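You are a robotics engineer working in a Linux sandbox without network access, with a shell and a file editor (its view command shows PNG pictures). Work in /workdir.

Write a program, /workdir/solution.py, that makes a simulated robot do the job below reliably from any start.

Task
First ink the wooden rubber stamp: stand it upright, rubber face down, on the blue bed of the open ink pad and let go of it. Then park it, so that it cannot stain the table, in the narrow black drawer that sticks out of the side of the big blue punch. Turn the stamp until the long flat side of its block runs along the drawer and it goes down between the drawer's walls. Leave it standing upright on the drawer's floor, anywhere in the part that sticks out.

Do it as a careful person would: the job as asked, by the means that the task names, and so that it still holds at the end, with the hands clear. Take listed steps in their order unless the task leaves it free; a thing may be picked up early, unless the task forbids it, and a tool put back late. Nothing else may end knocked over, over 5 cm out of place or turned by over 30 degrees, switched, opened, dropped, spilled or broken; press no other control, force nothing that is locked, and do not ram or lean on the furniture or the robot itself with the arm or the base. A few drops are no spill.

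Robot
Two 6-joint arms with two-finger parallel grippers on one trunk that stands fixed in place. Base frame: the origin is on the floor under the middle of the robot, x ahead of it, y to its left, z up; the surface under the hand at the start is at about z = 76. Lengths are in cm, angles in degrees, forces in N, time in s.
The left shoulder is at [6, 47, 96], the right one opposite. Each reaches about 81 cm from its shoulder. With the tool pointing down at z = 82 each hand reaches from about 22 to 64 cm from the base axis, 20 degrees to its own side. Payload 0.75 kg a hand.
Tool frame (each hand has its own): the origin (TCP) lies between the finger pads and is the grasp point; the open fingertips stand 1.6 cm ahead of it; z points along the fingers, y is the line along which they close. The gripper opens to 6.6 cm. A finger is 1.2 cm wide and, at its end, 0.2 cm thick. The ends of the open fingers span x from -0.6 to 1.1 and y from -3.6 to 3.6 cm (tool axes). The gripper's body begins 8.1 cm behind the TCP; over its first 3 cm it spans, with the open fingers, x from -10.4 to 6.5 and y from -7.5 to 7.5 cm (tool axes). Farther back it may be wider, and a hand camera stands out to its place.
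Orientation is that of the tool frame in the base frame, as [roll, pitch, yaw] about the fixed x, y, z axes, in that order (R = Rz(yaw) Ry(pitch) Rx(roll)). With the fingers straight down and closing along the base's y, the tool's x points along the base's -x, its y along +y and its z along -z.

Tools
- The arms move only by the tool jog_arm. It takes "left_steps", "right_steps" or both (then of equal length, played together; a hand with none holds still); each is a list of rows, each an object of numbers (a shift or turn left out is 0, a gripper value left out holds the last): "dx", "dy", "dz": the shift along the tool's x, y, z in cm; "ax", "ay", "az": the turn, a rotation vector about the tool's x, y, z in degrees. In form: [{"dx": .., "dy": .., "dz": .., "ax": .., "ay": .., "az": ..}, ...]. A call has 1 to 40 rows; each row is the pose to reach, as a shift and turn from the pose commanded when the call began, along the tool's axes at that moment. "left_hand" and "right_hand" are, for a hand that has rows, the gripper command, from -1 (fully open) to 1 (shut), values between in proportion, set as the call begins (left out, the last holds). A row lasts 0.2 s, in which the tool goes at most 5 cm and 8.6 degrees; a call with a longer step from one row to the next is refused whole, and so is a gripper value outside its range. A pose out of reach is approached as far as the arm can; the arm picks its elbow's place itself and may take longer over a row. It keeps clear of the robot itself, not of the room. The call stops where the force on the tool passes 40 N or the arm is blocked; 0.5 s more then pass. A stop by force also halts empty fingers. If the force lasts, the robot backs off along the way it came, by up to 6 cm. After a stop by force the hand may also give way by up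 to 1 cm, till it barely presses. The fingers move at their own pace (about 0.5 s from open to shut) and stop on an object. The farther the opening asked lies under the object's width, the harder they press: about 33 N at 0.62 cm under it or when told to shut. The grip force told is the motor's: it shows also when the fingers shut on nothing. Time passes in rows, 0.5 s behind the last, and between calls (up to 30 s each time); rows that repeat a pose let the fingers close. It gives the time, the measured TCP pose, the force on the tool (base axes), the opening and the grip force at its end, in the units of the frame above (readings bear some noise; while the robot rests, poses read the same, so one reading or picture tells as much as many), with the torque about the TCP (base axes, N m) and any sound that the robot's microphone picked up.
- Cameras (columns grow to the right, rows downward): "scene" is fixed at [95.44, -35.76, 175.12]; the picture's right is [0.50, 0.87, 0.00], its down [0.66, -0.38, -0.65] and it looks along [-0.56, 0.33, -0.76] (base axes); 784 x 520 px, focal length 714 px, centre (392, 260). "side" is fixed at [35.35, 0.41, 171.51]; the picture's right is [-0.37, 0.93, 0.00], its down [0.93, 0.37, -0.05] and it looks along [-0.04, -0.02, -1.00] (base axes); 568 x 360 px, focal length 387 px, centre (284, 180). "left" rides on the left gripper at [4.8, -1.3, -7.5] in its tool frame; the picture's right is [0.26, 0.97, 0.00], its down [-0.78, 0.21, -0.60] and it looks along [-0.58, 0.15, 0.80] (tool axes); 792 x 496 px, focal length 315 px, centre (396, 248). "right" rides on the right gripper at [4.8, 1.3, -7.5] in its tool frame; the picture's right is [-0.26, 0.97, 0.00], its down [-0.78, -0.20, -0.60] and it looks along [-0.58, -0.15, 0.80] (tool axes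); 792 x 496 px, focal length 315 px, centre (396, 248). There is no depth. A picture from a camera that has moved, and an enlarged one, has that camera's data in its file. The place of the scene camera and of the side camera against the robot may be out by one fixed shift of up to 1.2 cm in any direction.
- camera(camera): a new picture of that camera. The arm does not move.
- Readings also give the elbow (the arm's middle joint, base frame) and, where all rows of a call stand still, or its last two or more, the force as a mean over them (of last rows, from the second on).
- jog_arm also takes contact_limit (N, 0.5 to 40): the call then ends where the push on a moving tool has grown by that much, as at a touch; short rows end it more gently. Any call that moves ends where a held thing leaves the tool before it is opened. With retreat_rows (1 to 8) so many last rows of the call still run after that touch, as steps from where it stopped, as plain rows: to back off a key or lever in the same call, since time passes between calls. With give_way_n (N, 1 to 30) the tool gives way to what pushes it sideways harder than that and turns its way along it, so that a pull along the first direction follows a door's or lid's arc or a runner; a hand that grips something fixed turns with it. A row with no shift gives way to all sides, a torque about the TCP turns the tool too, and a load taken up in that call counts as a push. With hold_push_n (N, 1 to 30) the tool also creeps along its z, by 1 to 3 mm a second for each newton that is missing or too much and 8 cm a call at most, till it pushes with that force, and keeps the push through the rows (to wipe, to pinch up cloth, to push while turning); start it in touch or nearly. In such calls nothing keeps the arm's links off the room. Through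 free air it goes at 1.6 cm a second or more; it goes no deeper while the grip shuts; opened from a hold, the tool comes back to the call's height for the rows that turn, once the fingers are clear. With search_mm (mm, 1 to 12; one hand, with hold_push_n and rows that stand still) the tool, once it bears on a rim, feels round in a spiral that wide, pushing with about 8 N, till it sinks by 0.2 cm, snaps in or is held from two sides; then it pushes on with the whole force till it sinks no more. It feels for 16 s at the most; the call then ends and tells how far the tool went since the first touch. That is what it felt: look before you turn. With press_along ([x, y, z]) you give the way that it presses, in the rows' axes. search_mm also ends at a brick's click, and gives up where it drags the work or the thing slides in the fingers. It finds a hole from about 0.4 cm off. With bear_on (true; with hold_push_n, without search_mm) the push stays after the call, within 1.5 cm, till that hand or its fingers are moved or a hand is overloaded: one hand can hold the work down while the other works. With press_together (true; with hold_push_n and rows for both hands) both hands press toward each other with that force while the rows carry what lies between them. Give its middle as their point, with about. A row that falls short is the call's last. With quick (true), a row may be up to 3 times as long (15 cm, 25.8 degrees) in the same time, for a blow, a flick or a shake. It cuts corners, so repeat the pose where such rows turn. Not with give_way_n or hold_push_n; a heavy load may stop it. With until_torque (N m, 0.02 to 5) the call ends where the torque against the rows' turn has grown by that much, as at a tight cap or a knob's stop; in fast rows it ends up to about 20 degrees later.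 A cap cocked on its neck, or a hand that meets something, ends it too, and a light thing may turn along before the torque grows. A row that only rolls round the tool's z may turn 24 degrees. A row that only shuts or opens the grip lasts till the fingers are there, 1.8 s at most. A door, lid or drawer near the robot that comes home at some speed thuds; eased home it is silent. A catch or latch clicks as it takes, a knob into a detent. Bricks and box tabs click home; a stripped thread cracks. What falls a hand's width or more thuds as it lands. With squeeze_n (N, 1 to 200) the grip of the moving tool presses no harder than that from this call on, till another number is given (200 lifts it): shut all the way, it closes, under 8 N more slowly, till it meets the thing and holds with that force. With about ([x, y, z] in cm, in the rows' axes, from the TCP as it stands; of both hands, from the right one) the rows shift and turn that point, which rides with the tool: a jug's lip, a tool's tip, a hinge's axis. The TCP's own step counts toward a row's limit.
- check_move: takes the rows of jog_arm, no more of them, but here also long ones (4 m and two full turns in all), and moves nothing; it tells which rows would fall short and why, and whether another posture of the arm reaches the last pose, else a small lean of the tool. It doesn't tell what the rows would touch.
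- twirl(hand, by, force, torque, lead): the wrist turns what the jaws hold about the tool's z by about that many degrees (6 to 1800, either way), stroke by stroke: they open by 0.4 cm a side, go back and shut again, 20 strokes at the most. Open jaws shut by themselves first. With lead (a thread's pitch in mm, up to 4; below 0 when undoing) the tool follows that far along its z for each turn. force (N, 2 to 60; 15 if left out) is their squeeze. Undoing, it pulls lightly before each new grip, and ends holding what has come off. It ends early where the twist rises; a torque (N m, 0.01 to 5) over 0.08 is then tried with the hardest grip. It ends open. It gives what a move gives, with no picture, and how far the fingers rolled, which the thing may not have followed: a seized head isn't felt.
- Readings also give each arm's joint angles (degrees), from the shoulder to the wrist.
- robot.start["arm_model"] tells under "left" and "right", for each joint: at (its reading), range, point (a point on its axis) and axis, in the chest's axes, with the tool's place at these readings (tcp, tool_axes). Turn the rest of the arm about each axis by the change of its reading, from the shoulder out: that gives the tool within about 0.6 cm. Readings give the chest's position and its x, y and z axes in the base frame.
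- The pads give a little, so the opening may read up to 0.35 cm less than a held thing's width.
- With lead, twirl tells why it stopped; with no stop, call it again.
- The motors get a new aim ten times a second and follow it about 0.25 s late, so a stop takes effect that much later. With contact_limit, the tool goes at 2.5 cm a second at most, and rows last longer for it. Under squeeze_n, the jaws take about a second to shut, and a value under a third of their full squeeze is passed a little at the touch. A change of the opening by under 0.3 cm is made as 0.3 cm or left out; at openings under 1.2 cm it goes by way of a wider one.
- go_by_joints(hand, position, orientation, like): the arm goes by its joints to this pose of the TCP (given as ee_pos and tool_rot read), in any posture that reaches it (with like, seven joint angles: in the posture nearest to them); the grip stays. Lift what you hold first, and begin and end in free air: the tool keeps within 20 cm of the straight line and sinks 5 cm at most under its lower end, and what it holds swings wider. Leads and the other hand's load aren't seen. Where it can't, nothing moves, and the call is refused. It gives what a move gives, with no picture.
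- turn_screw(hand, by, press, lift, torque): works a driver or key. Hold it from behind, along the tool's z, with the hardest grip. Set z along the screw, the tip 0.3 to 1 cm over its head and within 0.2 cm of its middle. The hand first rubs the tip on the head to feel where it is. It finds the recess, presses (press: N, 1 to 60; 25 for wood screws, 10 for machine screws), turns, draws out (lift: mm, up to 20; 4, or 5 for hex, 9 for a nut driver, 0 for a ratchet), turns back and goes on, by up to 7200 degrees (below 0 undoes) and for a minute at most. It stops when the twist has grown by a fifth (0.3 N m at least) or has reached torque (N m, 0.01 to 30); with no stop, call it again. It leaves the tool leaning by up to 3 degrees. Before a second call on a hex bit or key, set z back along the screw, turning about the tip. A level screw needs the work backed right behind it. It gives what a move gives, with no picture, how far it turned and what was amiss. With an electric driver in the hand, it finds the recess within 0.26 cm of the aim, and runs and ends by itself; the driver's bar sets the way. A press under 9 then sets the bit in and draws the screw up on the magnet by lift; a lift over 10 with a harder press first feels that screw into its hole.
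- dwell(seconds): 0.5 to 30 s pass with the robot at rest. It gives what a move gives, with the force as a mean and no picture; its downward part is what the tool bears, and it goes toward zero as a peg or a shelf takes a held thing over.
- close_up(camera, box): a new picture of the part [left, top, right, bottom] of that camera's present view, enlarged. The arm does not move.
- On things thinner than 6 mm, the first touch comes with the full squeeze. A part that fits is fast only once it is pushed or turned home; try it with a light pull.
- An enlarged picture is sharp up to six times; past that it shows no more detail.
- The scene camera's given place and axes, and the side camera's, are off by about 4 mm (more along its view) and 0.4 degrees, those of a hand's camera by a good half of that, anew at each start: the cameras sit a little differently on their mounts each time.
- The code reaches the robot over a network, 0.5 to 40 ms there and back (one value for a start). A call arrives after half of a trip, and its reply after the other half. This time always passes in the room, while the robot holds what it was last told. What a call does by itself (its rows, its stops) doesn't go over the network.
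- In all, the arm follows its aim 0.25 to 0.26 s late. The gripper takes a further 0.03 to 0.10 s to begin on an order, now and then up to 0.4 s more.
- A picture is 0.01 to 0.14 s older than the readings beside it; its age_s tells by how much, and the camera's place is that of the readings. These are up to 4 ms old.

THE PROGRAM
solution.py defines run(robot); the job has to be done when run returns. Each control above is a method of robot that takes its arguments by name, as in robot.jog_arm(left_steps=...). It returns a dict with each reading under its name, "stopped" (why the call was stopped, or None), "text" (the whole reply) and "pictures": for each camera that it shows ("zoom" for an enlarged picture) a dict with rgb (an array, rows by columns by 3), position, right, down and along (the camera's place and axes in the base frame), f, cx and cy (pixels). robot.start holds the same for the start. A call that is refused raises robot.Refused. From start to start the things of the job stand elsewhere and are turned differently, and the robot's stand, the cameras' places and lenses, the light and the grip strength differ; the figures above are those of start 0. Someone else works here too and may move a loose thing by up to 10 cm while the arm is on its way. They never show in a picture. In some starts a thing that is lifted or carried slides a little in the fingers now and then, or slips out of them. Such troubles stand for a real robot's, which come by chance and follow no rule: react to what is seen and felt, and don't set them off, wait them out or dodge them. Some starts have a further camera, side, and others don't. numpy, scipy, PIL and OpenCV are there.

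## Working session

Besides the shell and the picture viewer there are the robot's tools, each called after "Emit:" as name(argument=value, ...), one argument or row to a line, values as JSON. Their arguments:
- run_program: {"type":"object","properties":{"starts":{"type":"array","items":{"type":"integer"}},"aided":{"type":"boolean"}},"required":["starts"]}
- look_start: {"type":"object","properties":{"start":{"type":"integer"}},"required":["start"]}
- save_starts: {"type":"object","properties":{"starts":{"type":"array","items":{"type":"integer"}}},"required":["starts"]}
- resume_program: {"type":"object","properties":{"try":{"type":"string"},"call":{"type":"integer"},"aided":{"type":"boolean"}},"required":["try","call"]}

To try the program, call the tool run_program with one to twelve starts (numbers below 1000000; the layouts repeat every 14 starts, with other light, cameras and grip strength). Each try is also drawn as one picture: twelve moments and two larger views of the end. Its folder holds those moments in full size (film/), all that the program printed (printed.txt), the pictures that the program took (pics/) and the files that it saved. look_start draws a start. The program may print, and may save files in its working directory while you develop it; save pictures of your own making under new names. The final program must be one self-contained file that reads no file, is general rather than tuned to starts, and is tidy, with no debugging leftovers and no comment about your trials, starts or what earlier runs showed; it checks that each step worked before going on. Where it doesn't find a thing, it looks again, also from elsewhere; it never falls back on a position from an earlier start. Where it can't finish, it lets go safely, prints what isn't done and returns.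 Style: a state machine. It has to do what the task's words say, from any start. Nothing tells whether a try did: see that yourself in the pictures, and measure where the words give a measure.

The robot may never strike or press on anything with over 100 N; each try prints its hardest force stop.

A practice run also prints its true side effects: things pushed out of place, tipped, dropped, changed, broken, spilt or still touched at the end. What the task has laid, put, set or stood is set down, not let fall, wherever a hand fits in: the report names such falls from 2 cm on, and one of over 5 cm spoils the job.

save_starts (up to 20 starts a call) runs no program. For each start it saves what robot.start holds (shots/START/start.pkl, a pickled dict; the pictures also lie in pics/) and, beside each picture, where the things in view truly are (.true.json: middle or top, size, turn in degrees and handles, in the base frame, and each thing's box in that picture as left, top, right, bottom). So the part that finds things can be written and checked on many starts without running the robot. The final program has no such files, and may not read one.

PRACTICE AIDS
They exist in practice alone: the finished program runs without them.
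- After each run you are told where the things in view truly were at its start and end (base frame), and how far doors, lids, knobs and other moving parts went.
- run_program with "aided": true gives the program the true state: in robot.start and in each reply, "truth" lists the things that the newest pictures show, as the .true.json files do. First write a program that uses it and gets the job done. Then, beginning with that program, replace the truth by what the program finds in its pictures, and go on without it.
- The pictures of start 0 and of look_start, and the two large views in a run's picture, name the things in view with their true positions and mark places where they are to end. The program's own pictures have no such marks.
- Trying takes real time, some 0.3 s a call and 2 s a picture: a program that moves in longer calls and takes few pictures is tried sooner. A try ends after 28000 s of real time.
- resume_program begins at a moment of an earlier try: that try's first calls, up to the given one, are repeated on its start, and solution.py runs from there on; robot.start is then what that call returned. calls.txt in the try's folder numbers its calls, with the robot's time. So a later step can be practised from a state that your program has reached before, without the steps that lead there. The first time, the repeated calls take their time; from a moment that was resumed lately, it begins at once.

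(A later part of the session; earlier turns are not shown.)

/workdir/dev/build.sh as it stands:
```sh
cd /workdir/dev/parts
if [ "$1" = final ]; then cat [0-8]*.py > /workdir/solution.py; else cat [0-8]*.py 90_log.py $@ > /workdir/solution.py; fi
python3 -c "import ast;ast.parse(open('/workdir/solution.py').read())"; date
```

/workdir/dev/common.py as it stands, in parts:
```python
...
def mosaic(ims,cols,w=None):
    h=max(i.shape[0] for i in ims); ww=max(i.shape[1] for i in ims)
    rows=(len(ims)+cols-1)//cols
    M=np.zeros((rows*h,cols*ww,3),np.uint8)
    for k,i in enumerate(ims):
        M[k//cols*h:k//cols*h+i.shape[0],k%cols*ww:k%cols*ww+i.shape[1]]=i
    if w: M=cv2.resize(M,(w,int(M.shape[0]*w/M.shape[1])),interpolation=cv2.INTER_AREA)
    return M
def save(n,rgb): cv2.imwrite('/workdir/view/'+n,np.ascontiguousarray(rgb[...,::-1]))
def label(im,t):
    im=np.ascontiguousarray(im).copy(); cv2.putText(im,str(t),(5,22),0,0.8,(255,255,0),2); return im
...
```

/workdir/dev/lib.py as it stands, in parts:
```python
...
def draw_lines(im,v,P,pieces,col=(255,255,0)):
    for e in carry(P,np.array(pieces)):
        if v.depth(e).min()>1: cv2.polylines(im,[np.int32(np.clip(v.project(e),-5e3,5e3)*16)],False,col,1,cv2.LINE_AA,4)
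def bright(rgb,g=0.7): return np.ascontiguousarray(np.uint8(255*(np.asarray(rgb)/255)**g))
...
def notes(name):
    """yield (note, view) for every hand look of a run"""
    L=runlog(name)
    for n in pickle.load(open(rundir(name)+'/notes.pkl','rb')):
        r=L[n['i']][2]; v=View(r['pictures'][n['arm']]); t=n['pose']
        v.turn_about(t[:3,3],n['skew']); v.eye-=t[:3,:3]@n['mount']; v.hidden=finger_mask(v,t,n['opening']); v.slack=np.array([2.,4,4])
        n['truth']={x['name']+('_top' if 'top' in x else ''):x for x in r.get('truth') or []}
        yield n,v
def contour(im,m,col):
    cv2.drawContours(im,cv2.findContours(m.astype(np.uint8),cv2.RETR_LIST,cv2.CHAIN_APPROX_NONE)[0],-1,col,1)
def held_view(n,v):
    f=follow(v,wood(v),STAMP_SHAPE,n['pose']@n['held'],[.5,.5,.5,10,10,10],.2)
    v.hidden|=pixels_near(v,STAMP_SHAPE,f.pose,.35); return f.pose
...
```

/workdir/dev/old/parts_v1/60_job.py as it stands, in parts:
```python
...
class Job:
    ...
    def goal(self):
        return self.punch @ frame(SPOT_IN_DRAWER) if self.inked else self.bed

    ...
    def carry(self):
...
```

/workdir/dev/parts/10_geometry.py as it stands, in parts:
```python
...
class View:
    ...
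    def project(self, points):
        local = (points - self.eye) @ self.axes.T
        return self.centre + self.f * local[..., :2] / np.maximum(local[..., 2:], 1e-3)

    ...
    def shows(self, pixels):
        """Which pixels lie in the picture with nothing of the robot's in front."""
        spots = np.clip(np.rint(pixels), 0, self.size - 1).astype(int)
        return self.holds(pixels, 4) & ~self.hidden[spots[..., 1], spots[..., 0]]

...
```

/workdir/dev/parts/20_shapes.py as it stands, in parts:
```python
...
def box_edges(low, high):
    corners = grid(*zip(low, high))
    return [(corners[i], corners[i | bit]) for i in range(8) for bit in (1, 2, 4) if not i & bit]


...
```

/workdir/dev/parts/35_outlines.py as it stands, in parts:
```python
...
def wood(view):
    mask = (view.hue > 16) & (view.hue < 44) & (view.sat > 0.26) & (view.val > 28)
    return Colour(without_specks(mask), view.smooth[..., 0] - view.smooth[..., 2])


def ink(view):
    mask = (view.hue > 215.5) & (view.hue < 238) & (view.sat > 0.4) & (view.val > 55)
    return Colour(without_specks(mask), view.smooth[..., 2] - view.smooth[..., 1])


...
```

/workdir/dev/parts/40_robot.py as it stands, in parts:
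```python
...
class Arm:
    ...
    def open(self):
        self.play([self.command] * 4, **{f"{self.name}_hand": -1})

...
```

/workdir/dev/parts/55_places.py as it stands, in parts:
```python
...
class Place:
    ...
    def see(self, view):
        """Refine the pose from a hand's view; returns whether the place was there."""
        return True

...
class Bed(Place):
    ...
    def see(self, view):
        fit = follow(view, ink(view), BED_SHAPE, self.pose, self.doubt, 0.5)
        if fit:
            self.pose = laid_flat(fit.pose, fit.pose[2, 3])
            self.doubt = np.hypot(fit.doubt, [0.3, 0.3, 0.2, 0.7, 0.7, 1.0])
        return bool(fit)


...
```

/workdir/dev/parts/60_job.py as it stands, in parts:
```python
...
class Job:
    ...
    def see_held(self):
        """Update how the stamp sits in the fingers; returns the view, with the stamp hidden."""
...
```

```bash
cd /workdir/dev; cat parts/50_plan.py parts/55_places.py parts/90_log.py
```

```text
# ---------------------------------------------------------------------------
# Choosing a grasp. The knob is a ball, so the hand may come from any side.
# ---------------------------------------------------------------------------

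STAND_OFF = 7.0     # the hand begins its approach this far from the knob
TOO_AWKWARD = 25.0  # a way that costs more than this is not tried
ROBOT_PLATE = np.array([[[-24.0, -61.0, 77.0], [18.0, 61.0, 82.5]]])

# The hand as balls (x, y, z, radius): rail, both camera housings, open fingers, wrist.
HAND_BALLS = np.array(
    [[x, y, -8.3, 1.7] for x in (-1.2, 1.2) for y in (-6.2, -3.1, 0, 3.1, 6.2)]
    + [[-8.0, 0, -10.8, 3.0], [-4.5, 0, -11.0, 2.0], [5.4, 0, -8.2, 2.0]]
    + [[x, y, -4.8, 1.5] for x in (-1.0, 1.2) for y in (-4.4, 4.4)]
    + [[0.2, y, -2.0, 1.3] for y in (-4.0, 4.0)]
    + [[0, 0, z, 3.5] for z in (-12.0, -16.0, -20.0)])


def hand_axes(heading, lean):
    """Tool axes with the fingers leaning from straight down toward the heading."""
    return turn(heading * UP) @ turn([0, -lean, 0]) @ np.diag([-1.0, 1.0, -1.0])


def backed_off(poses, distance):
    return poses @ frame([0, 0, -distance])


def raised(poses, height):
    return frame(height * UP) @ poses


def gap_to_boxes(points, boxes):
    outside = np.maximum(boxes[:, 0] - points[..., None, :], points[..., None, :] - boxes[:, 1])
    return (norm(np.maximum(outside, 0)) + np.minimum(outside.max(axis=-1), 0)).min(axis=-1)


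def clearance(poses, punch):
    """The gap between the hand and the punch, the robot's plate or low things on the table."""
    balls = HAND_BALLS[:, :3] @ np.swapaxes(poses[..., :3, :3], -1, -2) + poses[..., None, :3, 3]
    gaps = np.minimum(balls[..., 2] - TABLE - 1.5, gap_to_boxes(balls, ROBOT_PLATE))
    if punch is not None:
        gaps = np.minimum(gaps, gap_to_boxes(carry(inverse(punch), balls), ALL_BOXES))
    return (gaps - HAND_BALLS[:, 3]).min(axis=-1)


def awkwardness(arm, poses, punch):
    """A cost for each pose: about 0 if easy, over 10 if out of reach or touching something."""
    strain, gap = arm.strain(poses), clearance(poses, punch)
    return (3 * strain ** 2 + 100 * np.maximum(strain - 0.9, 0)
            + 0.4 * np.maximum(4.5 - gap, 0) ** 2 + 10 * np.maximum(1 - gap, 0))


def grasp_pose(stamp, axes):
    """The tool with the knob between its pads; a low knob is taken nearer to the fingertips."""
    return frame(carry(stamp, KNOB), axes) @ frame([-0.2, 0, 0.3 if tilt_of(stamp) < 45 else -0.5])


def righting(stamp):
    """The shortest turn that stands the stamp upright."""
    return unit(np.cross(stamp[:3, 2], UP)) * tilt_of(stamp)


def carrying(stamp, end, swing, punch, count):
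    """Poses of the stamp on its way to hang over the end, low but clear of the drawer's walls."""
    knob, poses = carry(stamp, KNOB), []
    for share in np.linspace(0, 1, count):
        axes = turn(share * swing * UP) @ turn(share * righting(stamp)) @ stamp[:3, :3]
        pose = frame(knob + share * (end - knob), axes) @ frame(-KNOB)
        gap = gap_to_boxes(carry(inverse(punch), pose[:3, 3]) * [1, 1, 0] + 3 * UP, ALL_BOXES)
        poses.append(raised(pose, TABLE + np.interp(gap, [6, 10], [5.8, 4.0]) - lowest_of(pose)))
    return np.array(poses)


def easiest_carry(arm, grasps, extra, stamp, goal, punch):
    """The cost, the grasp and the swing about the vertical that stand the stamp at the goal best."""
    nearest = wrap(yaw_of(goal) - yaw_of(turned(stamp, turn(righting(stamp)))), 180)
    ways = []
    for swing in (nearest, nearest - np.copysign(180, nearest)):
        path = carrying(stamp, goal[:3, 3], swing, punch, 5)
        path = [*path, frame(goal[:3, 3], path[-1, :3, :3])]
        costs = extra + (swing / 120) ** 2 + np.max(
            [awkwardness(arm, pose @ inverse(stamp) @ grasps, punch) for pose in path], axis=0)
        ways.append((costs.min(), grasps[costs.argmin()], swing))
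    return min(ways, key=lambda way: way[0])


def easiest_grasp(arm, stamp, goal, punch):
    """The cost and the tool pose of the best grasp for taking the stamp to the goal."""
    leans = range(0, 61, 5) if is_upright(stamp) else range(-35, 61, 5)
    options = np.array([(heading, lean) for heading in range(-180, 180, 10) for lean in leans])
    grasps = np.array([grasp_pose(stamp, hand_axes(*option)) for option in options])
    handle = stamp[:3, 2] @ grasps[:, :3, :3]
    slant = np.degrees(np.arctan2(-handle[:, 0], -handle[:, 2]))
    usable = (np.abs(handle[:, 1]) < 0.35) & (np.abs(slant) < 70)
    extra = ((slant - 15) / 20) ** 2 * (1 if is_upright(stamp) else 0.2) + np.maximum(
        awkwardness(arm, grasps, punch), awkwardness(arm, backed_off(grasps, STAND_OFF), punch))
    return easiest_carry(arm, grasps[usable], extra[usable], stamp, goal, punch)[:2]


def best_lookout(arm, view, held, place, swing, punch):
    """Where to carry the stamp first, so that the hand camera sees much of the place beside it."""
    stamp, costs = arm.pose @ held, []
    spots = carry(place.pose, place.lookouts)
    for spot in spots:
        tool = carrying(stamp, spot, swing, punch, 2)[-1] @ inverse(held)
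        shown = view.shows(view.project(carry(arm.pose @ inverse(tool) @ place.pose, place.landmarks)))
        detour = norm(spot - stamp[:3, 3]) + norm(place.pose[:3, 3] - spot)
        costs.append(awkwardness(arm, tool, punch) + 0.2 * detour - 10 * min(shown.mean(), 0.6)
                     + 3 * max(8 - gap_to_boxes(spot, ROBOT_PLATE), 0)
                     + 3 * sum(norm(spot - used) < 3 for used in place.used_lookouts))
    return spots[np.argmin(costs)]


def route(arm, start, end, punch):
    """Poses for the empty hand, swinging round the shoulder, raised and drawn in as far as need be."""
    def polar(pose):
        out = pose[:3, 3] - arm.shoulder
        heading = bearing(pose[:3, 1]) - 90
        rest = turn_vector(hand_axes(heading, 0).T @ pose[:3, :3])
        return np.r_[bearing(out), norm(out[:2]), pose[2, 3], wrap(heading - bearing(out)), rest]

    def pose_at(values):
        place = arm.shoulder * [1, 1, 0] + turn(values[0] * UP) @ [values[1], 0, values[2]]
        return frame(place, hand_axes(values[0] + values[3], 0) @ turn(values[4:]))

    shares = np.linspace(0, 1, 13)[1:, None]
    direct = polar(start) * (1 - shares) + polar(end) * shares
    bulge = np.minimum(1.5 * np.sin(np.pi * shares), 1)
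    routes = [(0.2 * (rise + abs(pull)), np.array([pose_at(values) for values in
                                              direct + bulge * [0, -pull, rise, 0, 0, 0, 0]]))
              for rise in (2, 6, 10) for pull in (0, 5, 10, -5)]
    return min(routes, key=lambda way: way[0] + awkwardness(arm, way[1], punch).sum())[1]


# ---------------------------------------------------------------------------
# Places where the stamp is stood. A place's pose is the pose that the stamp is to have there.
# ---------------------------------------------------------------------------

class Place:
    """A bare spot, for standing the stamp between two grasps."""

    name = "table"
    hover = 2.6                  # the stamp is aligned this high over the place
    extent = (50.0, 50.0, 50.0)  # how far from the place the corners of the stamp's face may be
    landmarks = np.zeros((1, 3))
    lookouts = np.zeros((1, 3))  # where the carried stamp may hang while the hand looks at the place

    def __init__(self, pose=None):
        self.pose, self.doubt, self.used_lookouts = pose, None, []

    def expect(self):
        """Take the pose as only roughly known."""
        self.doubt = np.array([1.4, 1.4, 0.7, 1.5, 1.5, 3.5])

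    def see(self, view):
        """Refine the pose from a hand's view; returns whether the place was there."""
        return True

    def bears(self, stamp):
        return is_upright(stamp) and np.all(np.abs(carry(inverse(self.pose) @ stamp, FACE)) < self.extent)


class Bed(Place):
    name = "ink pad"
    extent = (5.0, 3.1, 1.2)
    landmarks = BED_SHAPE.filling
    lookouts = grid(range(-6, 7, 2), range(-6, 7, 2), [0])

    def find(self, view):
        fit = find_bed(view, 0.6)
        if fit:
            self.pose = laid_flat(fit.pose, TABLE + BED_HEIGHT)
        return bool(fit)

    def see(self, view):
        fit = follow(view, ink(view), BED_SHAPE, self.pose, self.doubt, 0.5)
        if fit:
            self.pose = laid_flat(fit.pose, fit.pose[2, 3])
            self.doubt = np.hypot(fit.doubt, [0.3, 0.3, 0.2, 0.7, 0.7, 1.0])
        return bool(fit)


class Drawer(Place):
    name = "drawer"
    hover = 3.8
    extent = (5.8, 3.3, 1.2)
    spot = np.array([6.4, 0.0, 1.8])  # in the punch's axes
    landmarks = DRAWER_EDGES.mean(axis=1) - spot
    lookouts = grid([0], range(-8, 9), [0])

    @property
    def punch(self):
        return None if self.pose is None else self.pose @ frame(-self.spot)

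    def find(self, view):
        punch = find_punch(view, 0.58)
        if punch is not None:
            self.pose = laid_flat(punch @ frame(self.spot), TABLE + self.spot[2])
        return punch is not None

    def see(self, view):
        starts = self.doubt[0] * np.array([[0, 0, 0], [1, 0, 0], [-1, 0, 0], [0, 1, 0], [0, -1, 0]])
        punch, rating, count = max((fit_drawer(view, self.punch @ frame(start), self.doubt) for start in starts),
                                   key=lambda fit: (fit[1] - 0.3) * np.sqrt(fit[2]))
        if rating < 0.5 or count < 15:
            return False
        pose = punch @ frame(self.spot)
        self.pose = laid_flat(pose, pose[2, 3])
        self.doubt = np.array([0.6, 0.6, 0.4, 1.5, 1.5, 2.0])
        return True




# practice-only logger
import pickle as _pickle, traceback as _tb, io as _io, sys as _sys, functools as _ft
np.set_printoptions(precision=2, suppress=True, linewidth=220)
_run = run
_LOG = []; _NOTES = []; _JOB = []
def _p(P): return None if P is None else '%s y%.0f t%.1f' % (P[:3, 3], yaw_of(P), tilt_of(P))
class _Spy:
    def __init__(s, robot): s._r = robot; s.start = robot.start; s.Refused = robot.Refused; _LOG.append(('start', {}, robot.start))
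    def __getattr__(s, n):
        def f(**k):
            r = getattr(s._r, n)(**k); _LOG.append((n, k, r)); i = len(_LOG) - 1
            if r.get('stopped') or r.get('sound'): print('   #%d' % i, n, 'STOPPED', r.get('stopped'), r.get('sound'))
            extra = [l for l in r['text'].split('\n') if n == 'jog_arm' and not l.startswith(('left_', 'right_', 'time', 'chest', 'left joints', 'right joints'))]
            if extra: print('   #%d' % i, extra)
            if any(f.name == 'sink' for f in _tb.extract_stack()):
                h = 'left' if 'left_steps' in k else 'right'; print('   #%d sink' % i, r[h + '_ee_pos'], r[h + '_force'])
            t = [t for t in r.get('truth') or [] if t['name'] == 'rubber stamp']
            b = [t for t in r.get('truth') or [] if t['name'] == 'ink pad' and 'top' in t]
            if r['pictures']: print('   #%d' % i, n, k.get('camera'), *(('true', t[0]['centre'], t[0].get('yaw'), t[0].get('tilt')) if t else ()), *(('pad', b[0]['top'], b[0].get('yaw')) if b else ()))
            return r
        return f
def _wrap(owner, name, show):
    g = globals(); f = g[name] if owner is None else getattr(owner, name)
    @_ft.wraps(f)
    def w(*a, **k):
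        if show == 'state': print(name.upper())
        try: r = f(*a, **k)
        except Exception as e:
            if show == 'state': print('  TROUBLE', repr(e))
            raise
        if show != 'state': show(r, *a)
        return r
    g.__setitem__(name, w) if owner is None else setattr(owner, name, w)
def _fit(n):
    def s(r, *a): print('  ', n, r and '%s share %.2f cover %.2f shown %.2f doubt %s' % (_p(r.pose), r.share, r.cover, r.shown, r.doubt))
    return s
for _n in 'survey choose approach close_in grasp transfer align lower release check withdraw seek_goal recover give_up'.split(): _wrap(Job, _n, 'state')
for _n in 'find_stamp find_bed follow'.split(): _wrap(None, _n, _fit(_n))
_wrap(None, 'drawer_around', lambda r, *a: print('   drawer_around', _p(r[0]), '%.2f' % r[1], r[2]))
_FD = []
_wrap(None, 'fit_drawer', lambda r, *a: _FD.append('%.2f/%d' % r[1:]))
_wrap(Drawer, 'see', lambda r, d, v: print('   drawer', r, _p(d.pose), *_FD[-5:]))
_wrap(None, 'easiest_grasp', lambda r, arm, *a: print('   plan', arm.name, '%.1f' % r[0], 'heading %.0f lean %.0f' % (bearing(r[1][:3, 1]) - 90, 180 - tilt_of(r[1]))))
_wrap(Job, 'see_held', lambda r, j: print('   held', carry(j.held, KNOB), 'axis', j.held[:3, 2], 'open', j.arm.opening))
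_wrap(Job, 'see_stamp', lambda r, j, *a: print('   skew', turn_vector(j.arm.skew), 'mount', j.arm.mount))
_wrap(Job, '__init__', lambda r, j, *a: _JOB.append(j))
def _note(r, arm):
    j = _JOB[0]; _NOTES.append(dict(i=len(_LOG) - 1, arm=arm.name, pose=arm.pose, skew=arm.skew, mount=arm.mount, opening=arm.opening, state=[f.name for f in _tb.extract_stack() if f.name in ('close_in', 'transfer', 'align', 'lower', 'check', 'survey', 'seek_goal', 'recover')], stamp=j.stamp, bed=j.bed.pose, punch=j.drawer.punch, held=j.held, bound_for={'ink pad': 'bed'}.get(j.goal and j.goal.name, j.goal and j.goal.name), doubt=j.goal and j.goal.doubt))
_wrap(Arm, 'look', _note)
def run(robot):
    spy = _Spy(robot); out = _sys.stdout; _sys.stdout = buf = _io.StringIO()
    try: _run(spy); print('END inked', _JOB[0].inked, 'parked', _JOB[0].parked, [t[:44] for t in _JOB[0].setbacks])
    except Exception: print(_tb.format_exc())
    finally:
        _sys.stdout = out; open('log.txt', 'w').write(buf.getvalue()); _pickle.dump(_LOG, open('log.pkl', 'wb')); _pickle.dump(_NOTES, open('notes.pkl', 'wb'))
        print('\n'.join(buf.getvalue().strip().split('\n')[-1:])[:400])
```

```bash
cd /workdir/dev; cat parts/60_job.py; cat lib.py common.py sl.sh
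```

```text
# ---------------------------------------------------------------------------
# The job, as a state machine: each state does one step and returns the next state.
# ---------------------------------------------------------------------------

MOST_SETBACKS = 16


class Job:
    def __init__(self, robot):
        self.rig = Rig(robot)
        self.failures = (Trouble, robot.Refused)
        self.bed, self.drawer = Bed(), Drawer()
        self.stamp = None              # its pose when last seen on its own
        self.arm = self.take = None    # the working arm and its grasp
        self.held = None               # the stamp's pose in that hand
        self.goal = self.spare = None  # the places that the stamp is bound for and was taken from
        self.inked = self.parked = False
        self.setbacks = []

    def run(self):
        state = self.survey
        while state:
            try:
                state = state()
            except self.failures as trouble:
                self.setbacks.append(str(trouble))
                state = self.recover
            if state and len(self.setbacks) > MOST_SETBACKS:
                state = self.give_up

    # --- states ---

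    def survey(self):
        """Find whatever is not known, looking from more and more places."""
        for view in self.views():
            if self.stamp is None and (fit := find_stamp(view, 0.4)):
                self.stamp = fit.pose
            missing = [place.name for place in (self.bed, self.drawer)
                       if place.pose is None and not place.find(view)]
            if self.stamp is not None and not missing:
                return self.choose
        raise Trouble("could not find the " + " or the ".join(missing or ["stamp"]))

    def choose(self):
        """Choose arm and grasp. A fallen stamp may first have to be stood up somewhere else."""
        self.spare = Place(laid_flat(self.stamp, lowest_of(self.stamp)))
        goals = [(self.drawer if self.inked else self.bed, 0)]
        if not is_upright(self.stamp):
            goals += [(self.bed, 2)] + [(Place(level(self.spare.pose[:3, 3], yaw)), 8) for yaw in range(0, 180, 30)]
        ways = [(*easiest_grasp(arm, self.stamp, goal.pose, self.drawer.punch), arm, goal, detour)
                for arm in self.rig.arms for goal, detour in goals]
        cost, self.take, self.arm, self.goal, _ = min(ways, key=lambda way: way[0] + way[-1])
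        if cost > TOO_AWKWARD:
            raise Trouble("no grasp brings the stamp to its place")
        return self.approach

    def approach(self):
        for other in self.rig.arms:
            if other is not self.arm:
                self.park(other)
        self.travel(self.arm, backed_off(self.take, STAND_OFF))
        return self.close_in

    def close_in(self):
        """Bring the pads to the knob, looking again after each move."""
        arm, axes = self.arm, self.take[:3, :3]
        for distance, leeway in ((3.8, 3.5), (0, 1.8), (0, 1.0), (0, 1.0), (0, 1.0)):
            expected = self.stamp
            self.see_stamp()
            change = inverse(expected) @ self.stamp
            if norm(carry(change, KNOB) - KNOB) > leeway or tilt_of(change) > 20 or abs(change[0, 0]) < 0.9:
                self.setbacks.append("the stamp was not where it had been seen")
                arm.move(backed_off(grasp_pose(expected, axes), STAND_OFF))
                return self.choose
            target = backed_off(grasp_pose(self.stamp, axes), distance)
            if distance == 0 and norm(target[:3, 3] - arm.pose[:3, 3]) < 0.35:
                return self.grasp
            arm.settle(target, 0.2, 0.25)
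        raise Trouble("the fingers did not get to the knob")

    def grasp(self):
        self.held = inverse(self.arm.pose) @ self.stamp
        self.arm.shut()
        return self.transfer

    def transfer(self):
        """Lift the stamp, turn it and carry it until the hand camera has the goal in view."""
        arm, punch = self.arm, self.drawer.punch
        view = self.see_held()
        stamp = arm.pose @ self.held
        cost, _, swing = easiest_carry(arm, arm.pose[None], 0, stamp, self.goal.pose, punch)
        if cost > 2 * TOO_AWKWARD and self.goal is not self.spare:
            self.goal = self.spare
            raise Trouble("the stamp's place was out of reach with that grasp")
        lookout = best_lookout(arm, view, self.held, self.goal, swing, punch)
        path = carrying(stamp, lookout, swing, punch, 9) @ inverse(self.held)
        arm.settle(path[0], 1.0, 0.8)
        arm.move(*path[1:], pace=1.5)
        self.goal.used_lookouts.append(lookout)
        self.goal.expect()
        return self.align

    def align(self):
        """Hang the stamp upright over the goal with its block lengthwise."""
        confirmed = False
        for _ in range(6):
            # The pad is light and has to be seen each time; the punch stays where it was seen.
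            confirmed = self.goal.see(self.see_held()) or (confirmed and self.goal is self.drawer)
            if not confirmed:
                return self.seek_goal
            target = raised(self.landing(), self.goal.hover)
            miss = step_between(self.arm.pose, target)
            if norm(miss[:2]) < 0.6 and abs(miss[2]) < 1 and norm(miss[3:]) < 4:
                return self.lower
            self.arm.settle(target, 0.35, 0.6)
        raise Trouble(f"the stamp did not come to hang over the {self.goal.name}")

    def lower(self):
        self.arm.sink(self.landing())
        self.see_held()
        self.stamp = self.arm.pose @ self.held
        if not self.goal.bears(self.stamp):
            raise Trouble(f"the stamp did not go down flat at the {self.goal.name}")
        return self.release

    def release(self):
        self.let_go()
        return self.check

    def check(self):
        """See whether the stamp, now on its own, stands where it should."""
        self.goal.expect()
        seen = self.goal.see(self.see_stamp()) or self.goal is self.drawer
        if not (seen and self.goal.bears(self.stamp)):
            raise Trouble(f"the stamp did not stand well at the {self.goal.name}")
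        self.inked = self.inked or self.goal is self.bed
        self.parked = self.goal is self.drawer
        return self.withdraw if self.parked else self.choose

    def withdraw(self):
        """Take the hands away and make sure that the stamp has stayed."""
        for arm in self.rig.arms:
            self.park(arm)
        for camera in self.rig.fixed_cameras:
            fit = find_stamp(self.rig.look(camera), 0.6, self.stamp[2, 3])
            if fit and norm(carry(fit.pose, WAIST) - carry(self.stamp, WAIST)) > 6:
                self.parked = False
                raise Trouble("the stamp did not stay in the drawer")
        return None

    def seek_goal(self):
        """The goal is not under the hand: look for it from here, then with the hand out of the way."""
        self.setbacks.append(f"the {self.goal.name} was not where it had been seen")
        if not any(self.goal.find(view) for view in self.views_with_load()):
            self.goal = self.spare
        return self.transfer

    def recover(self):
        """Go on with the stamp if the hand still has it, else clear the hand and look for it."""
        if self.parked:
            return self.withdraw
        if self.holding():
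            return self.transfer
        if self.arm:
            self.let_go()
        self.arm = self.stamp = None
        return self.survey

    def give_up(self):
        """Set down what is held, take the hands away and say what is left to do."""
        steps = [self.hover_at_spare, self.set_down_here, self.let_go] if self.holding() else []
        for step in steps + [lambda arm=arm: self.park(arm) for arm in self.rig.arms]:
            for _ in range(3):
                try:
                    step()
                    break
                except self.failures as trouble:
                    print(f"While stopping: {trouble}.")
        undone = ("the hands may not be clear" if self.parked else
                  "the stamp is not parked in the drawer" if self.inked else
                  "the stamp is neither inked nor parked in the drawer")
        print(f"Not done: {undone} ({self.setbacks[-1]}).")
        return None

    # --- looking ---

    def views(self):
        """Pictures of the table: as things stand, with the arms aside, enlarged, from the hands."""
        for camera in self.rig.fixed_cameras:
            yield self.rig.look(camera)
        for arm in self.rig.arms:
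            self.park(arm)
        for camera in self.rig.fixed_cameras:
            view = self.rig.look(camera)
            yield view
            for corner in np.array([[0.2, 0.2], [0, 0], [0.4, 0], [0, 0.4], [0.4, 0.4]]):
                yield self.rig.look_closer(camera, np.r_[corner * view.size, (corner + 0.6) * view.size])
        for arm in self.rig.arms:
            for inward, lean in ((50, 25), (50, -10), (0, -10), (0, 25)):
                heading = -np.sign(arm.shoulder[1]) * inward
                self.travel(arm, frame(arm.shoulder + turn(heading * UP) @ [32, 0, 5], hand_axes(heading, lean)))
                yield arm.look()
            self.park(arm)

    def views_with_load(self):
        for moved in (False, True):
            if moved:
                self.hover_at_spare()
            yield self.see_held()
            for camera in self.rig.fixed_cameras:
                yield self.rig.look(camera)

    def see_stamp(self):
        """Update the free stamp's pose; returns the hand's view, with the stamp hidden."""
        view = self.arm.look()
        fit = find_stamp(view, 0.3, lowest_of(self.stamp))
        if not fit:
            raise Trouble("the hand camera did not show the stamp")
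        self.stamp = self.arm.level_by(view, fit.pose)
        view.hidden |= pixels_near(view, STAMP_SHAPE, self.stamp, 0.35)
        return view

    def see_held(self):
        """Update how the stamp sits in the fingers; returns the view, with the stamp hidden."""
        arm = self.arm
        if not self.holding():
            raise Trouble("the stamp is not in the fingers")
        view = arm.look()
        fit = follow(view, wood(view), STAMP_SHAPE, arm.pose @ self.held, [0.5, 0.5, 0.5, 10, 10, 10], 0.25)
        if not fit:
            raise Trouble("the stamp could not be made out in the fingers")
        self.held = inverse(arm.pose) @ fit.pose
        view.hidden |= pixels_near(view, STAMP_SHAPE, fit.pose, 0.35)
        return view

    # --- moving ---

    def holding(self):
        return self.held is not None and 1.0 < self.arm.opening < 4.0

    def landing(self):
        """The tool pose that stands the held stamp at the goal."""
        yaw, goal = yaw_of(self.arm.pose @ self.held), self.goal.pose
        return level(goal[:3, 3], yaw + wrap(yaw_of(goal) - yaw, 180)) @ inverse(self.held)

    def travel(self, arm, end):
        arm.move(*route(arm, arm.command, end, self.drawer.punch), pace=4)

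    def park(self, arm):
        rest = frame(arm.shoulder + [25, 0, 4], hand_axes(0, 0))
        if np.any(np.abs(arm.pose[:3, 3] - rest[:3, 3] + [6, 0, 0]) > [9, 5, 11]):
            self.travel(arm, rest)

    def hover_at_spare(self):
        path = carrying(self.arm.pose @ self.held, self.spare.pose[:3, 3], 0, self.drawer.punch, 9)
        self.arm.move(*(path @ inverse(self.held)), pace=1.5)

    def set_down_here(self):
        self.arm.sink(raised(self.arm.pose, TABLE + 1 - lowest_of(self.arm.pose @ self.held)))

    def let_go(self):
        """Open the fingers and draw them straight back."""
        arm = self.arm
        arm.open()
        if arm.opening < 6:
            raise Trouble("the fingers did not open")
        self.held = None
        if arm.pose[2, 3] < TABLE + 13:
            arm.move(backed_off(arm.command, STAND_OFF), pace=1.0)


def run(robot):
    Job(robot).run()
from common import *
for _f in sorted(glob.glob('/workdir/dev/parts/[1-8]*.py')): exec(compile(open(_f).read(),_f,'exec'))
np.set_printoptions(precision=2,suppress=True,linewidth=200)
def draw_lines(im,v,P,pieces,col=(255,255,0)):
    for e in carry(P,np.array(pieces)):
        if v.depth(e).min()>1: cv2.polylines(im,[np.int32(np.clip(v.project(e),-5e3,5e3)*16)],False,col,1,cv2.LINE_AA,4)
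def bright(rgb,g=0.7): return np.ascontiguousarray(np.uint8(255*(np.asarray(rgb)/255)**g))
def tool(d,h): return frame(d[h+'_ee_pos'],Rotation.from_euler('xyz',d[h+'_tool_rot'],degrees=True).as_matrix())

def notes(name):
    """yield (note, view) for every hand look of a run"""
    L=runlog(name)
    for n in pickle.load(open(rundir(name)+'/notes.pkl','rb')):
        r=L[n['i']][2]; v=View(r['pictures'][n['arm']]); t=n['pose']
        v.turn_about(t[:3,3],n['skew']); v.eye-=t[:3,:3]@n['mount']; v.hidden=finger_mask(v,t,n['opening']); v.slack=np.array([2.,4,4])
        n['truth']={x['name']+('_top' if 'top' in x else ''):x for x in r.get('truth') or []}
        yield n,v
def contour(im,m,col):
    cv2.drawContours(im,cv2.findContours(m.astype(np.uint8),cv2.RETR_LIST,cv2.CHAIN_APPROX_NONE)[0],-1,col,1)
def held_view(n,v):
    f=follow(v,wood(v),STAMP_SHAPE,n['pose']@n['held'],[.5,.5,.5,10,10,10],.2)
    v.hidden|=pixels_near(v,STAMP_SHAPE,f.pose,.35); return f.pose
def true_in_hand_frame(n,S,P):
    """true pose P (base) moved into the hand's believed frame via the stamp"""
    t=n['truth']['rubber stamp']; c=carry(S,[0,0,3.9])
    return level(c,wrap(yaw_of(S)-t['yaw'],180))@frame(-np.array(t['centre']))@P
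SPOT_IN_DRAWER=Drawer.spot
import pickle, json, glob, os, numpy as np, cv2
def load(s):
    d=pickle.load(open(f'/workdir/shots/{s}/start.pkl','rb'))
    T={}
    for f in glob.glob(f'/workdir/shots/{s}/pics/*.true.json'):
        for t in json.load(open(f))['things']:
            n=t['name']+('_top' if 'top' in t else '')
            T.setdefault(n,t)
    if int(s)>=14:
        for f in glob.glob(f'/workdir/shots/{int(s)%14}/pics/*.true.json'):
            for t in json.load(open(f))['things']:
                T.setdefault(t['name']+('_top' if 'top' in t else ''),dict(t,hidden=True))
    return d,T
def mosaic(ims,cols,w=None):
    h=max(i.shape[0] for i in ims); ww=max(i.shape[1] for i in ims)
    rows=(len(ims)+cols-1)//cols
    M=np.zeros((rows*h,cols*ww,3),np.uint8)
    for k,i in enumerate(ims):
        M[k//cols*h:k//cols*h+i.shape[0],k%cols*ww:k%cols*ww+i.shape[1]]=i
    if w: M=cv2.resize(M,(w,int(M.shape[0]*w/M.shape[1])),interpolation=cv2.INTER_AREA)
    return M
def save(n,rgb): cv2.imwrite('/workdir/view/'+n,np.ascontiguousarray(rgb[...,::-1]))
def label(im,t):
    im=np.ascontiguousarray(im).copy(); cv2.putText(im,str(t),(5,22),0,0.8,(255,255,0),2); return im
def rd(p): return cv2.imread(p)[...,::-1]
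def runlog(name): return pickle.load(open(rundir(name)+'/log.pkl','rb'))
def starts(): return sorted(int(s) for s in os.listdir('/workdir/shots'))
def proj(p,X):
    d=np.asarray(X,float)-p['position']; z=d@p['along']
    return np.stack([p['cx']+p['f']*(d@p['right'])/z,p['cy']+p['f']*(d@p['down'])/z],-1)
def drawer_truth(T):
    d=T['punch drawer_top']; a=np.radians(d['yaw']); u=np.array([np.cos(a),np.sin(a),0])
    o=np.array(d['top'])+5.4*u; o[2]=76
    return o,a
def rundir(n): return '/workdir/runs/'+n if os.path.isdir('/workdir/runs/'+n) else glob.glob(f'/workdir/runs/{n}*')[0]
sed -e 's/ doubt.*//' -e 's/(the readings.*//' -e 's/  */ /g' "$@" | grep -v -e sink -e skew
```

```bash
cd /workdir/dev; sh sl.sh ../runs/012_start19/log.txt | head -90; cat v2.py
```

```text
SURVEY
 #1 camera scene true [44.0, -7.0, 79.9] -90.0 0 pad [44.8, 10.0, 77.4] 109.0
 find_stamp [44.38 -6.17 76. ] y90 t0.0 share 0.97 cover 1.00 shown 1.00
 find_bed [45.05 10.79 77.4 ] y108 t0.0 share 1.00 cover 1.00 shown 1.00
 drawer_around [59.32 18.91 76. ] y-90 t0.0 0.73 136
CHOOSE
 plan left 3.4 heading -30 lean 45
 plan right 6.2 heading 20 lean 50
APPROACH
CLOSE_IN
 #4 camera left true [44.0, -7.0, 79.9] -90.0 0 pad [44.8, 10.0, 77.4] 109.0
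 find_stamp [43.86 -6.78 75.77] y93 t4.1 share 0.84 cover 1.00 shown 0.96
 #7 camera left true [44.0, -7.0, 79.9] -90.0 0 pad [44.8, 10.0, 77.4] 109.0
 find_stamp [44.35 -6.21 75.89] y93 t0.4 share 0.76 cover 1.00 shown 1.00
 #9 camera left true [44.0, -7.0, 79.9] -90.0 0 pad [44.8, 10.0, 77.4] 109.0
 find_stamp [44.16 -6.38 76.03] y94 t1.0 share 0.70 cover 0.99 shown 0.99
GRASP
TRANSFER
 #11 camera left true [44.1, -6.9, 79.9] -90.0 0 pad [44.8, 10.0, 77.4] 109.0
 follow [44.31 -6.25 76.08] y94 t0.2 share 0.61 cover 1.00 shown 0.95
 held [ 0.29 -0.01 -0.36] axis [-0.72 0. -0.7 ] open 2.68
ALIGN
 #15 camera left true [41.5, 2.5, 83.8] -76.0 0 pad [44.8, 10.0, 77.4] 109.0
 follow [41.49 3.2 79.68] y109 t0.2 share 0.64 cover 1.00 shown 0.95
 held [ 0.28 -0. -0.33] axis [-0.72 0. -0.69] open 2.68
 follow [44.54 11.03 77.22] y112 t1.0 share 1.00 cover 1.00 shown 0.58
 #17 camera left true [44.3, 10.1, 84.0] -73.0 1 pad [44.8, 10.0, 77.4] 109.0
 follow [44.33 10.89 79.92] y112 t0.3 share 0.63 cover 1.00 shown 0.96
 held [ 0.26 -0.03 -0.36] axis [-0.72 0. -0.7 ] open 2.68
 follow [44.87 11.05 77.38] y113 t0.4 share 0.91 cover 1.00 shown 0.01
 #20 camera left true [44.9, 10.4, 84.0] -71.0 1 pad [44.8, 10.0, 77.4] 109.0
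 follow [44.91 11.13 79.95] y113 t0.2 share 0.63 cover 1.00 shown 0.96
 held [ 0.27 -0.02 -0.37] axis [-0.72 0. -0.69] open 2.68
 follow None
SEEK_GOAL
 #21 camera left true [45.0, 10.4, 84.1] -71.0 1 pad [44.8, 10.0, 77.4] 109.0
 follow [44.92 11.14 79.97] y113 t0.2 share 0.63 cover 1.00 shown 0.96
 held [ 0.26 -0.01 -0.38] axis [-0.72 0. -0.69] open 2.68
 find_bed None
 #22 camera scene true [45.0, 10.4, 84.1] -71.0 1 pad [44.8, 10.0, 77.4] 109.0
 find_bed None
 #23 camera side true [45.0, 10.4, 84.1] -71.0 1 pad [44.8, 10.0, 77.4] 109.0
 find_bed None
 #25 camera left true [44.7, -6.5, 83.9] -70.0 1 pad [44.8, 10.0, 77.4] 109.0
 follow [44.6 -5.9 79.73] y113 t0.6 share 0.64 cover 1.00 shown 0.96
 held [ 0.25 -0.02 -0.34] axis [-0.73 0.01 -0.69] open 2.68
 find_bed None
 #26 camera scene true [44.7, -6.5, 83.9] -70.0 1 pad [44.8, 10.0, 77.4] 109.0
 find_bed [45.06 10.8 77.4 ] y108 t0.0 share 1.00 cover 1.00 shown 1.00
TRANSFER
 #27 camera left true [44.7, -6.5, 83.8] -70.0 1 pad [44.8, 10.0, 77.4] 109.0
 follow [44.62 -5.95 79.69] y113 t0.6 share 0.63 cover 1.00 shown 0.96
 held [ 0.26 -0.07 -0.3 ] axis [-0.73 0. -0.69] open 2.68
ALIGN
 #29 camera left true [40.1, 6.2, 83.9] -76.0 1 pad [44.8, 10.0, 77.4] 109.0
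 follow [40.24 7.01 79.86] y108 t1.1 share 0.63 cover 1.00 shown 0.96
 held [ 0.27 -0.02 -0.33] axis [-0.72 0. -0.69] open 2.68
 follow [44.74 11.11 77.36] y113 t0.5 share 1.00 cover 1.00 shown 0.35
 #32 camera left true [44.6, 10.5, 84.0] -72.0 1 pad [44.8, 10.0, 77.4] 109.0
 follow [44.64 11.27 79.97] y113 t0.2 share 0.63 cover 1.00 shown 0.95
 held [ 0.28 -0.01 -0.37] axis [-0.72 0. -0.69] open 2.68
 follow None
SEEK_GOAL
 #33 camera left true [44.6, 10.5, 84.1] -72.0 1 pad [44.8, 10.0, 77.4] 109.0
 follow [44.6 11.19 79.98] y113 t0.1 share 0.64 cover 1.00 shown 0.96
 held [ 0.29 -0.09 -0.4 ] axis [-0.72 -0. -0.7 ] open 2.68
 find_bed None
 #34 camera scene true [44.6, 10.5, 84.1] -72.0 1 pad [44.8, 10.0, 77.4] 109.0
 find_bed None
 #35 camera side true [44.6, 10.5, 84.1] -72.0 1 pad [44.8, 10.0, 77.4] 109.0
 find_bed None
 #37 camera left true [44.5, -6.2, 83.8] -70.0 1 pad [44.8, 10.0, 77.4] 109.0
 follow [44.46 -5.66 79.63] y113 t0.7 share 0.63 cover 1.00 shown 0.96
 held [ 0.25 -0.01 -0.32] axis [-0.72 0. -0.69] open 2.68
 find_bed None
 #38 camera scene true [44.5, -6.3, 83.8] -70.0 1 pad [44.8, 10.0, 77.4] 109.0
 find_bed [45.06 10.8 77.4 ] y108 t0.0 share 1.00 cover 1.00 shown 1.00
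TRANSFER
 #39 camera left true [44.5, -6.3, 83.8] -70.0 1 pad [44.8, 10.0, 77.4] 109.0
 follow [44.47 -5.69 79.64] y113 t0.7 share 0.63 cover 1.00 shown 0.96
 held [ 0.23 -0.04 -0.32] axis [-0.72 0. -0.69] open 2.68
ALIGN
 #41 camera left true [41.2, 2.5, 83.8] -76.0 1 pad [44.8, 10.0, 77.4] 109.0
 follow [41.32 3.3 79.71] y108 t0.9 share 0.64 cover 1.00 shown 0.95
 held [ 0.27 0.02 -0.34] axis [-0.72 0. -0.69] open 2.68
 follow [44.58 10.84 77.27] y112 t1.0 share 0.99 cover 1.00 shown 0.55
 #43 camera left true [44.7, 9.9, 84.0] -73.0 1 pad [44.8, 10.0, 77.4] 109.0
 follow [44.77 10.68 79.98] y112 t0.5 share 0.63 cover 1.00 shown 0.95
 held [ 0.28 0.01 -0.33] axis [-0.72 -0. -0.7 ] open 2.68
 follow None
from lib import *
ims=[]
for s in (7,8,9,10,11,12,13,14):
    for n,v in notes(f'011_start{s}'):
        if n['state']==['align'] and n['bound_for']=='bed':
            im=bright(v.rgb); contour(im,ink(v).mask,(0,255,0)); contour(im,v.hidden,(255,0,0))
            draw_lines(im,v,n['bed'],box_edges([-5,-3.1,0],[5,3.1,0]))
            ims.append(label(im,f"{s} #{n['i']}")); break
save('b.png',mosaic(ims,3,1600))
```

```bash
cd /workdir/dev; cat > v4.py <<'E'
from lib import *
import sys
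ims=[]
for n,v in notes(sys.argv[1]):
    if n['i'] in map(int,sys.argv[2:]):
        im=bright(v.rgb)
        if n['held'] is not None:
            try: held_view(n,v)
            except Exception: pass
        contour(im,ink(v).mask,(0,255,0)); contour(im,v.hidden,(255,0,0)); contour(im,wood(v).mask,(255,0,255))
        draw_lines(im,v,n['bed'],box_edges([-5,-3.1,0],[5,3.1,0]))
        ims.append(label(im,f"#{n['i']}"))
save('b.png',mosaic(ims,2,1500))
E
python3 v4.py 012_start19 15 17 20 29
```

```text
(no output)
```

View /workdir/view/b.png

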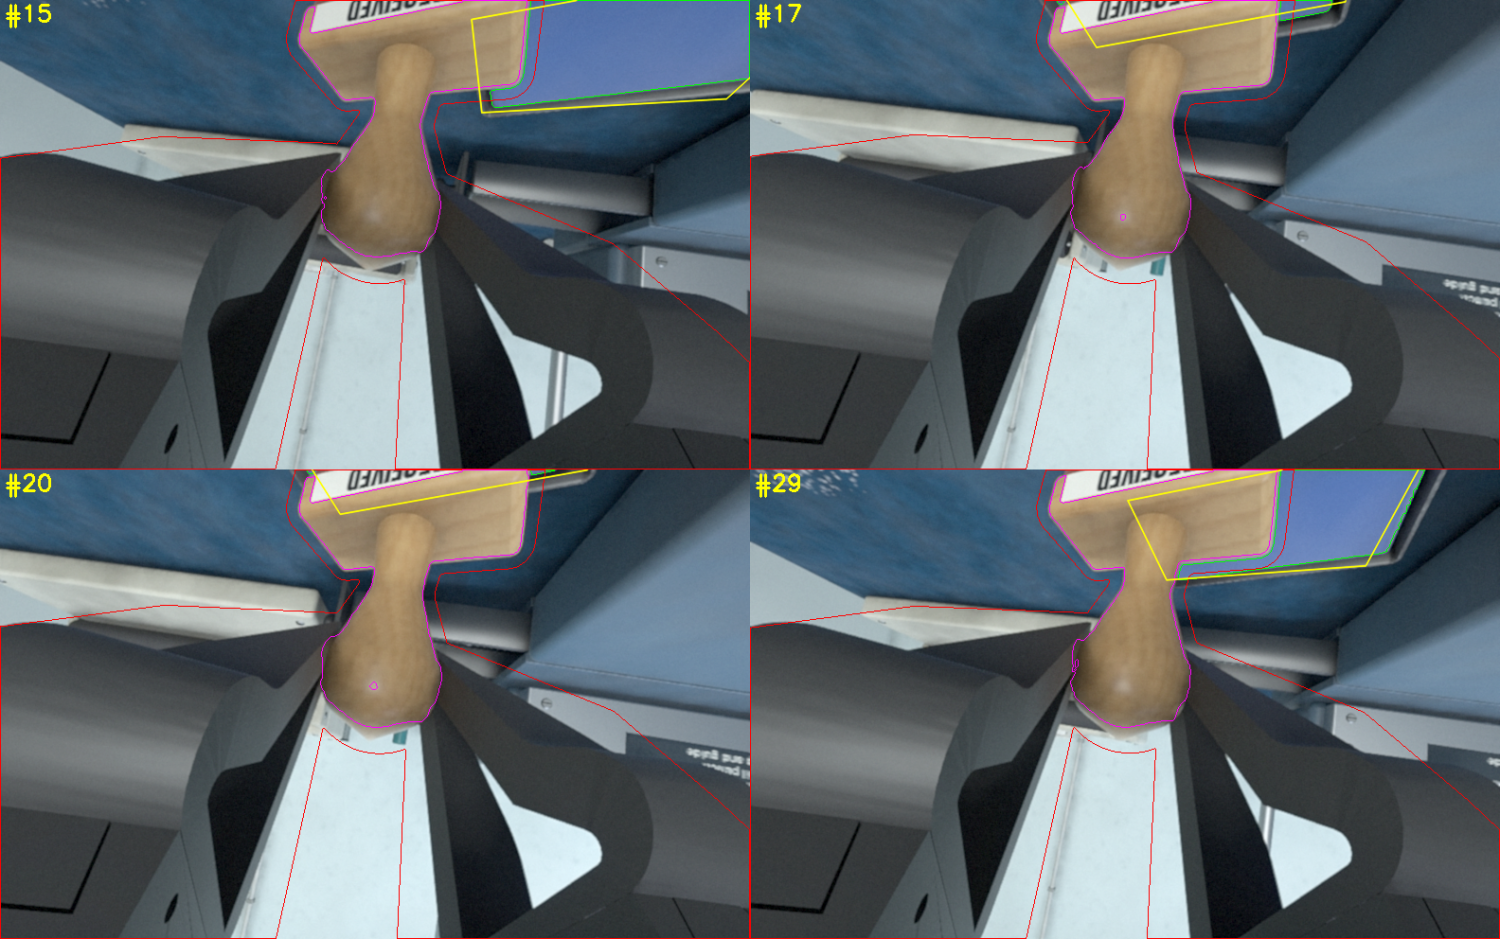

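```bash
cd /workdir/dev; python3 - <<'E'
import re
p='parts/55_places.py'; s=open(p).read()
s=s.replace('''    def bears(self, stamp):
''','''    def may_be_unseen(self, view):
        """Whether the place can still be where it was, though this view did not bear it out."""
        return True

    def bears(self, stamp):
''')
s=s.replace('''            self.doubt = np.hypot(fit.doubt, [0.3, 0.3, 0.2, 0.7, 0.7, 1.0])
        return bool(fit)
''','''            self.doubt = np.hypot(fit.doubt, [0.3, 0.3, 0.2, 0.7, 0.7, 1.0])
        return bool(fit)

    def may_be_unseen(self, view):
        return view.shows(view.project(carry(self.pose, self.landmarks))).mean() < 0.08
''')
open(p,'w').write(s)
p='parts/60_job.py'; s=open(p).read()
s=s.replace('''            # The pad is light and has to be seen each time; the punch stays where it was seen.
            confirmed = self.goal.see(self.see_held()) or (confirmed and self.goal is self.drawer)
''','''            view = self.see_held()
            confirmed = self.goal.see(view) or (confirmed and self.goal.may_be_unseen(view))
''')
open(p,'w').write(s)
E
sh build.sh
```

```text
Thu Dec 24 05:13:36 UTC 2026
```

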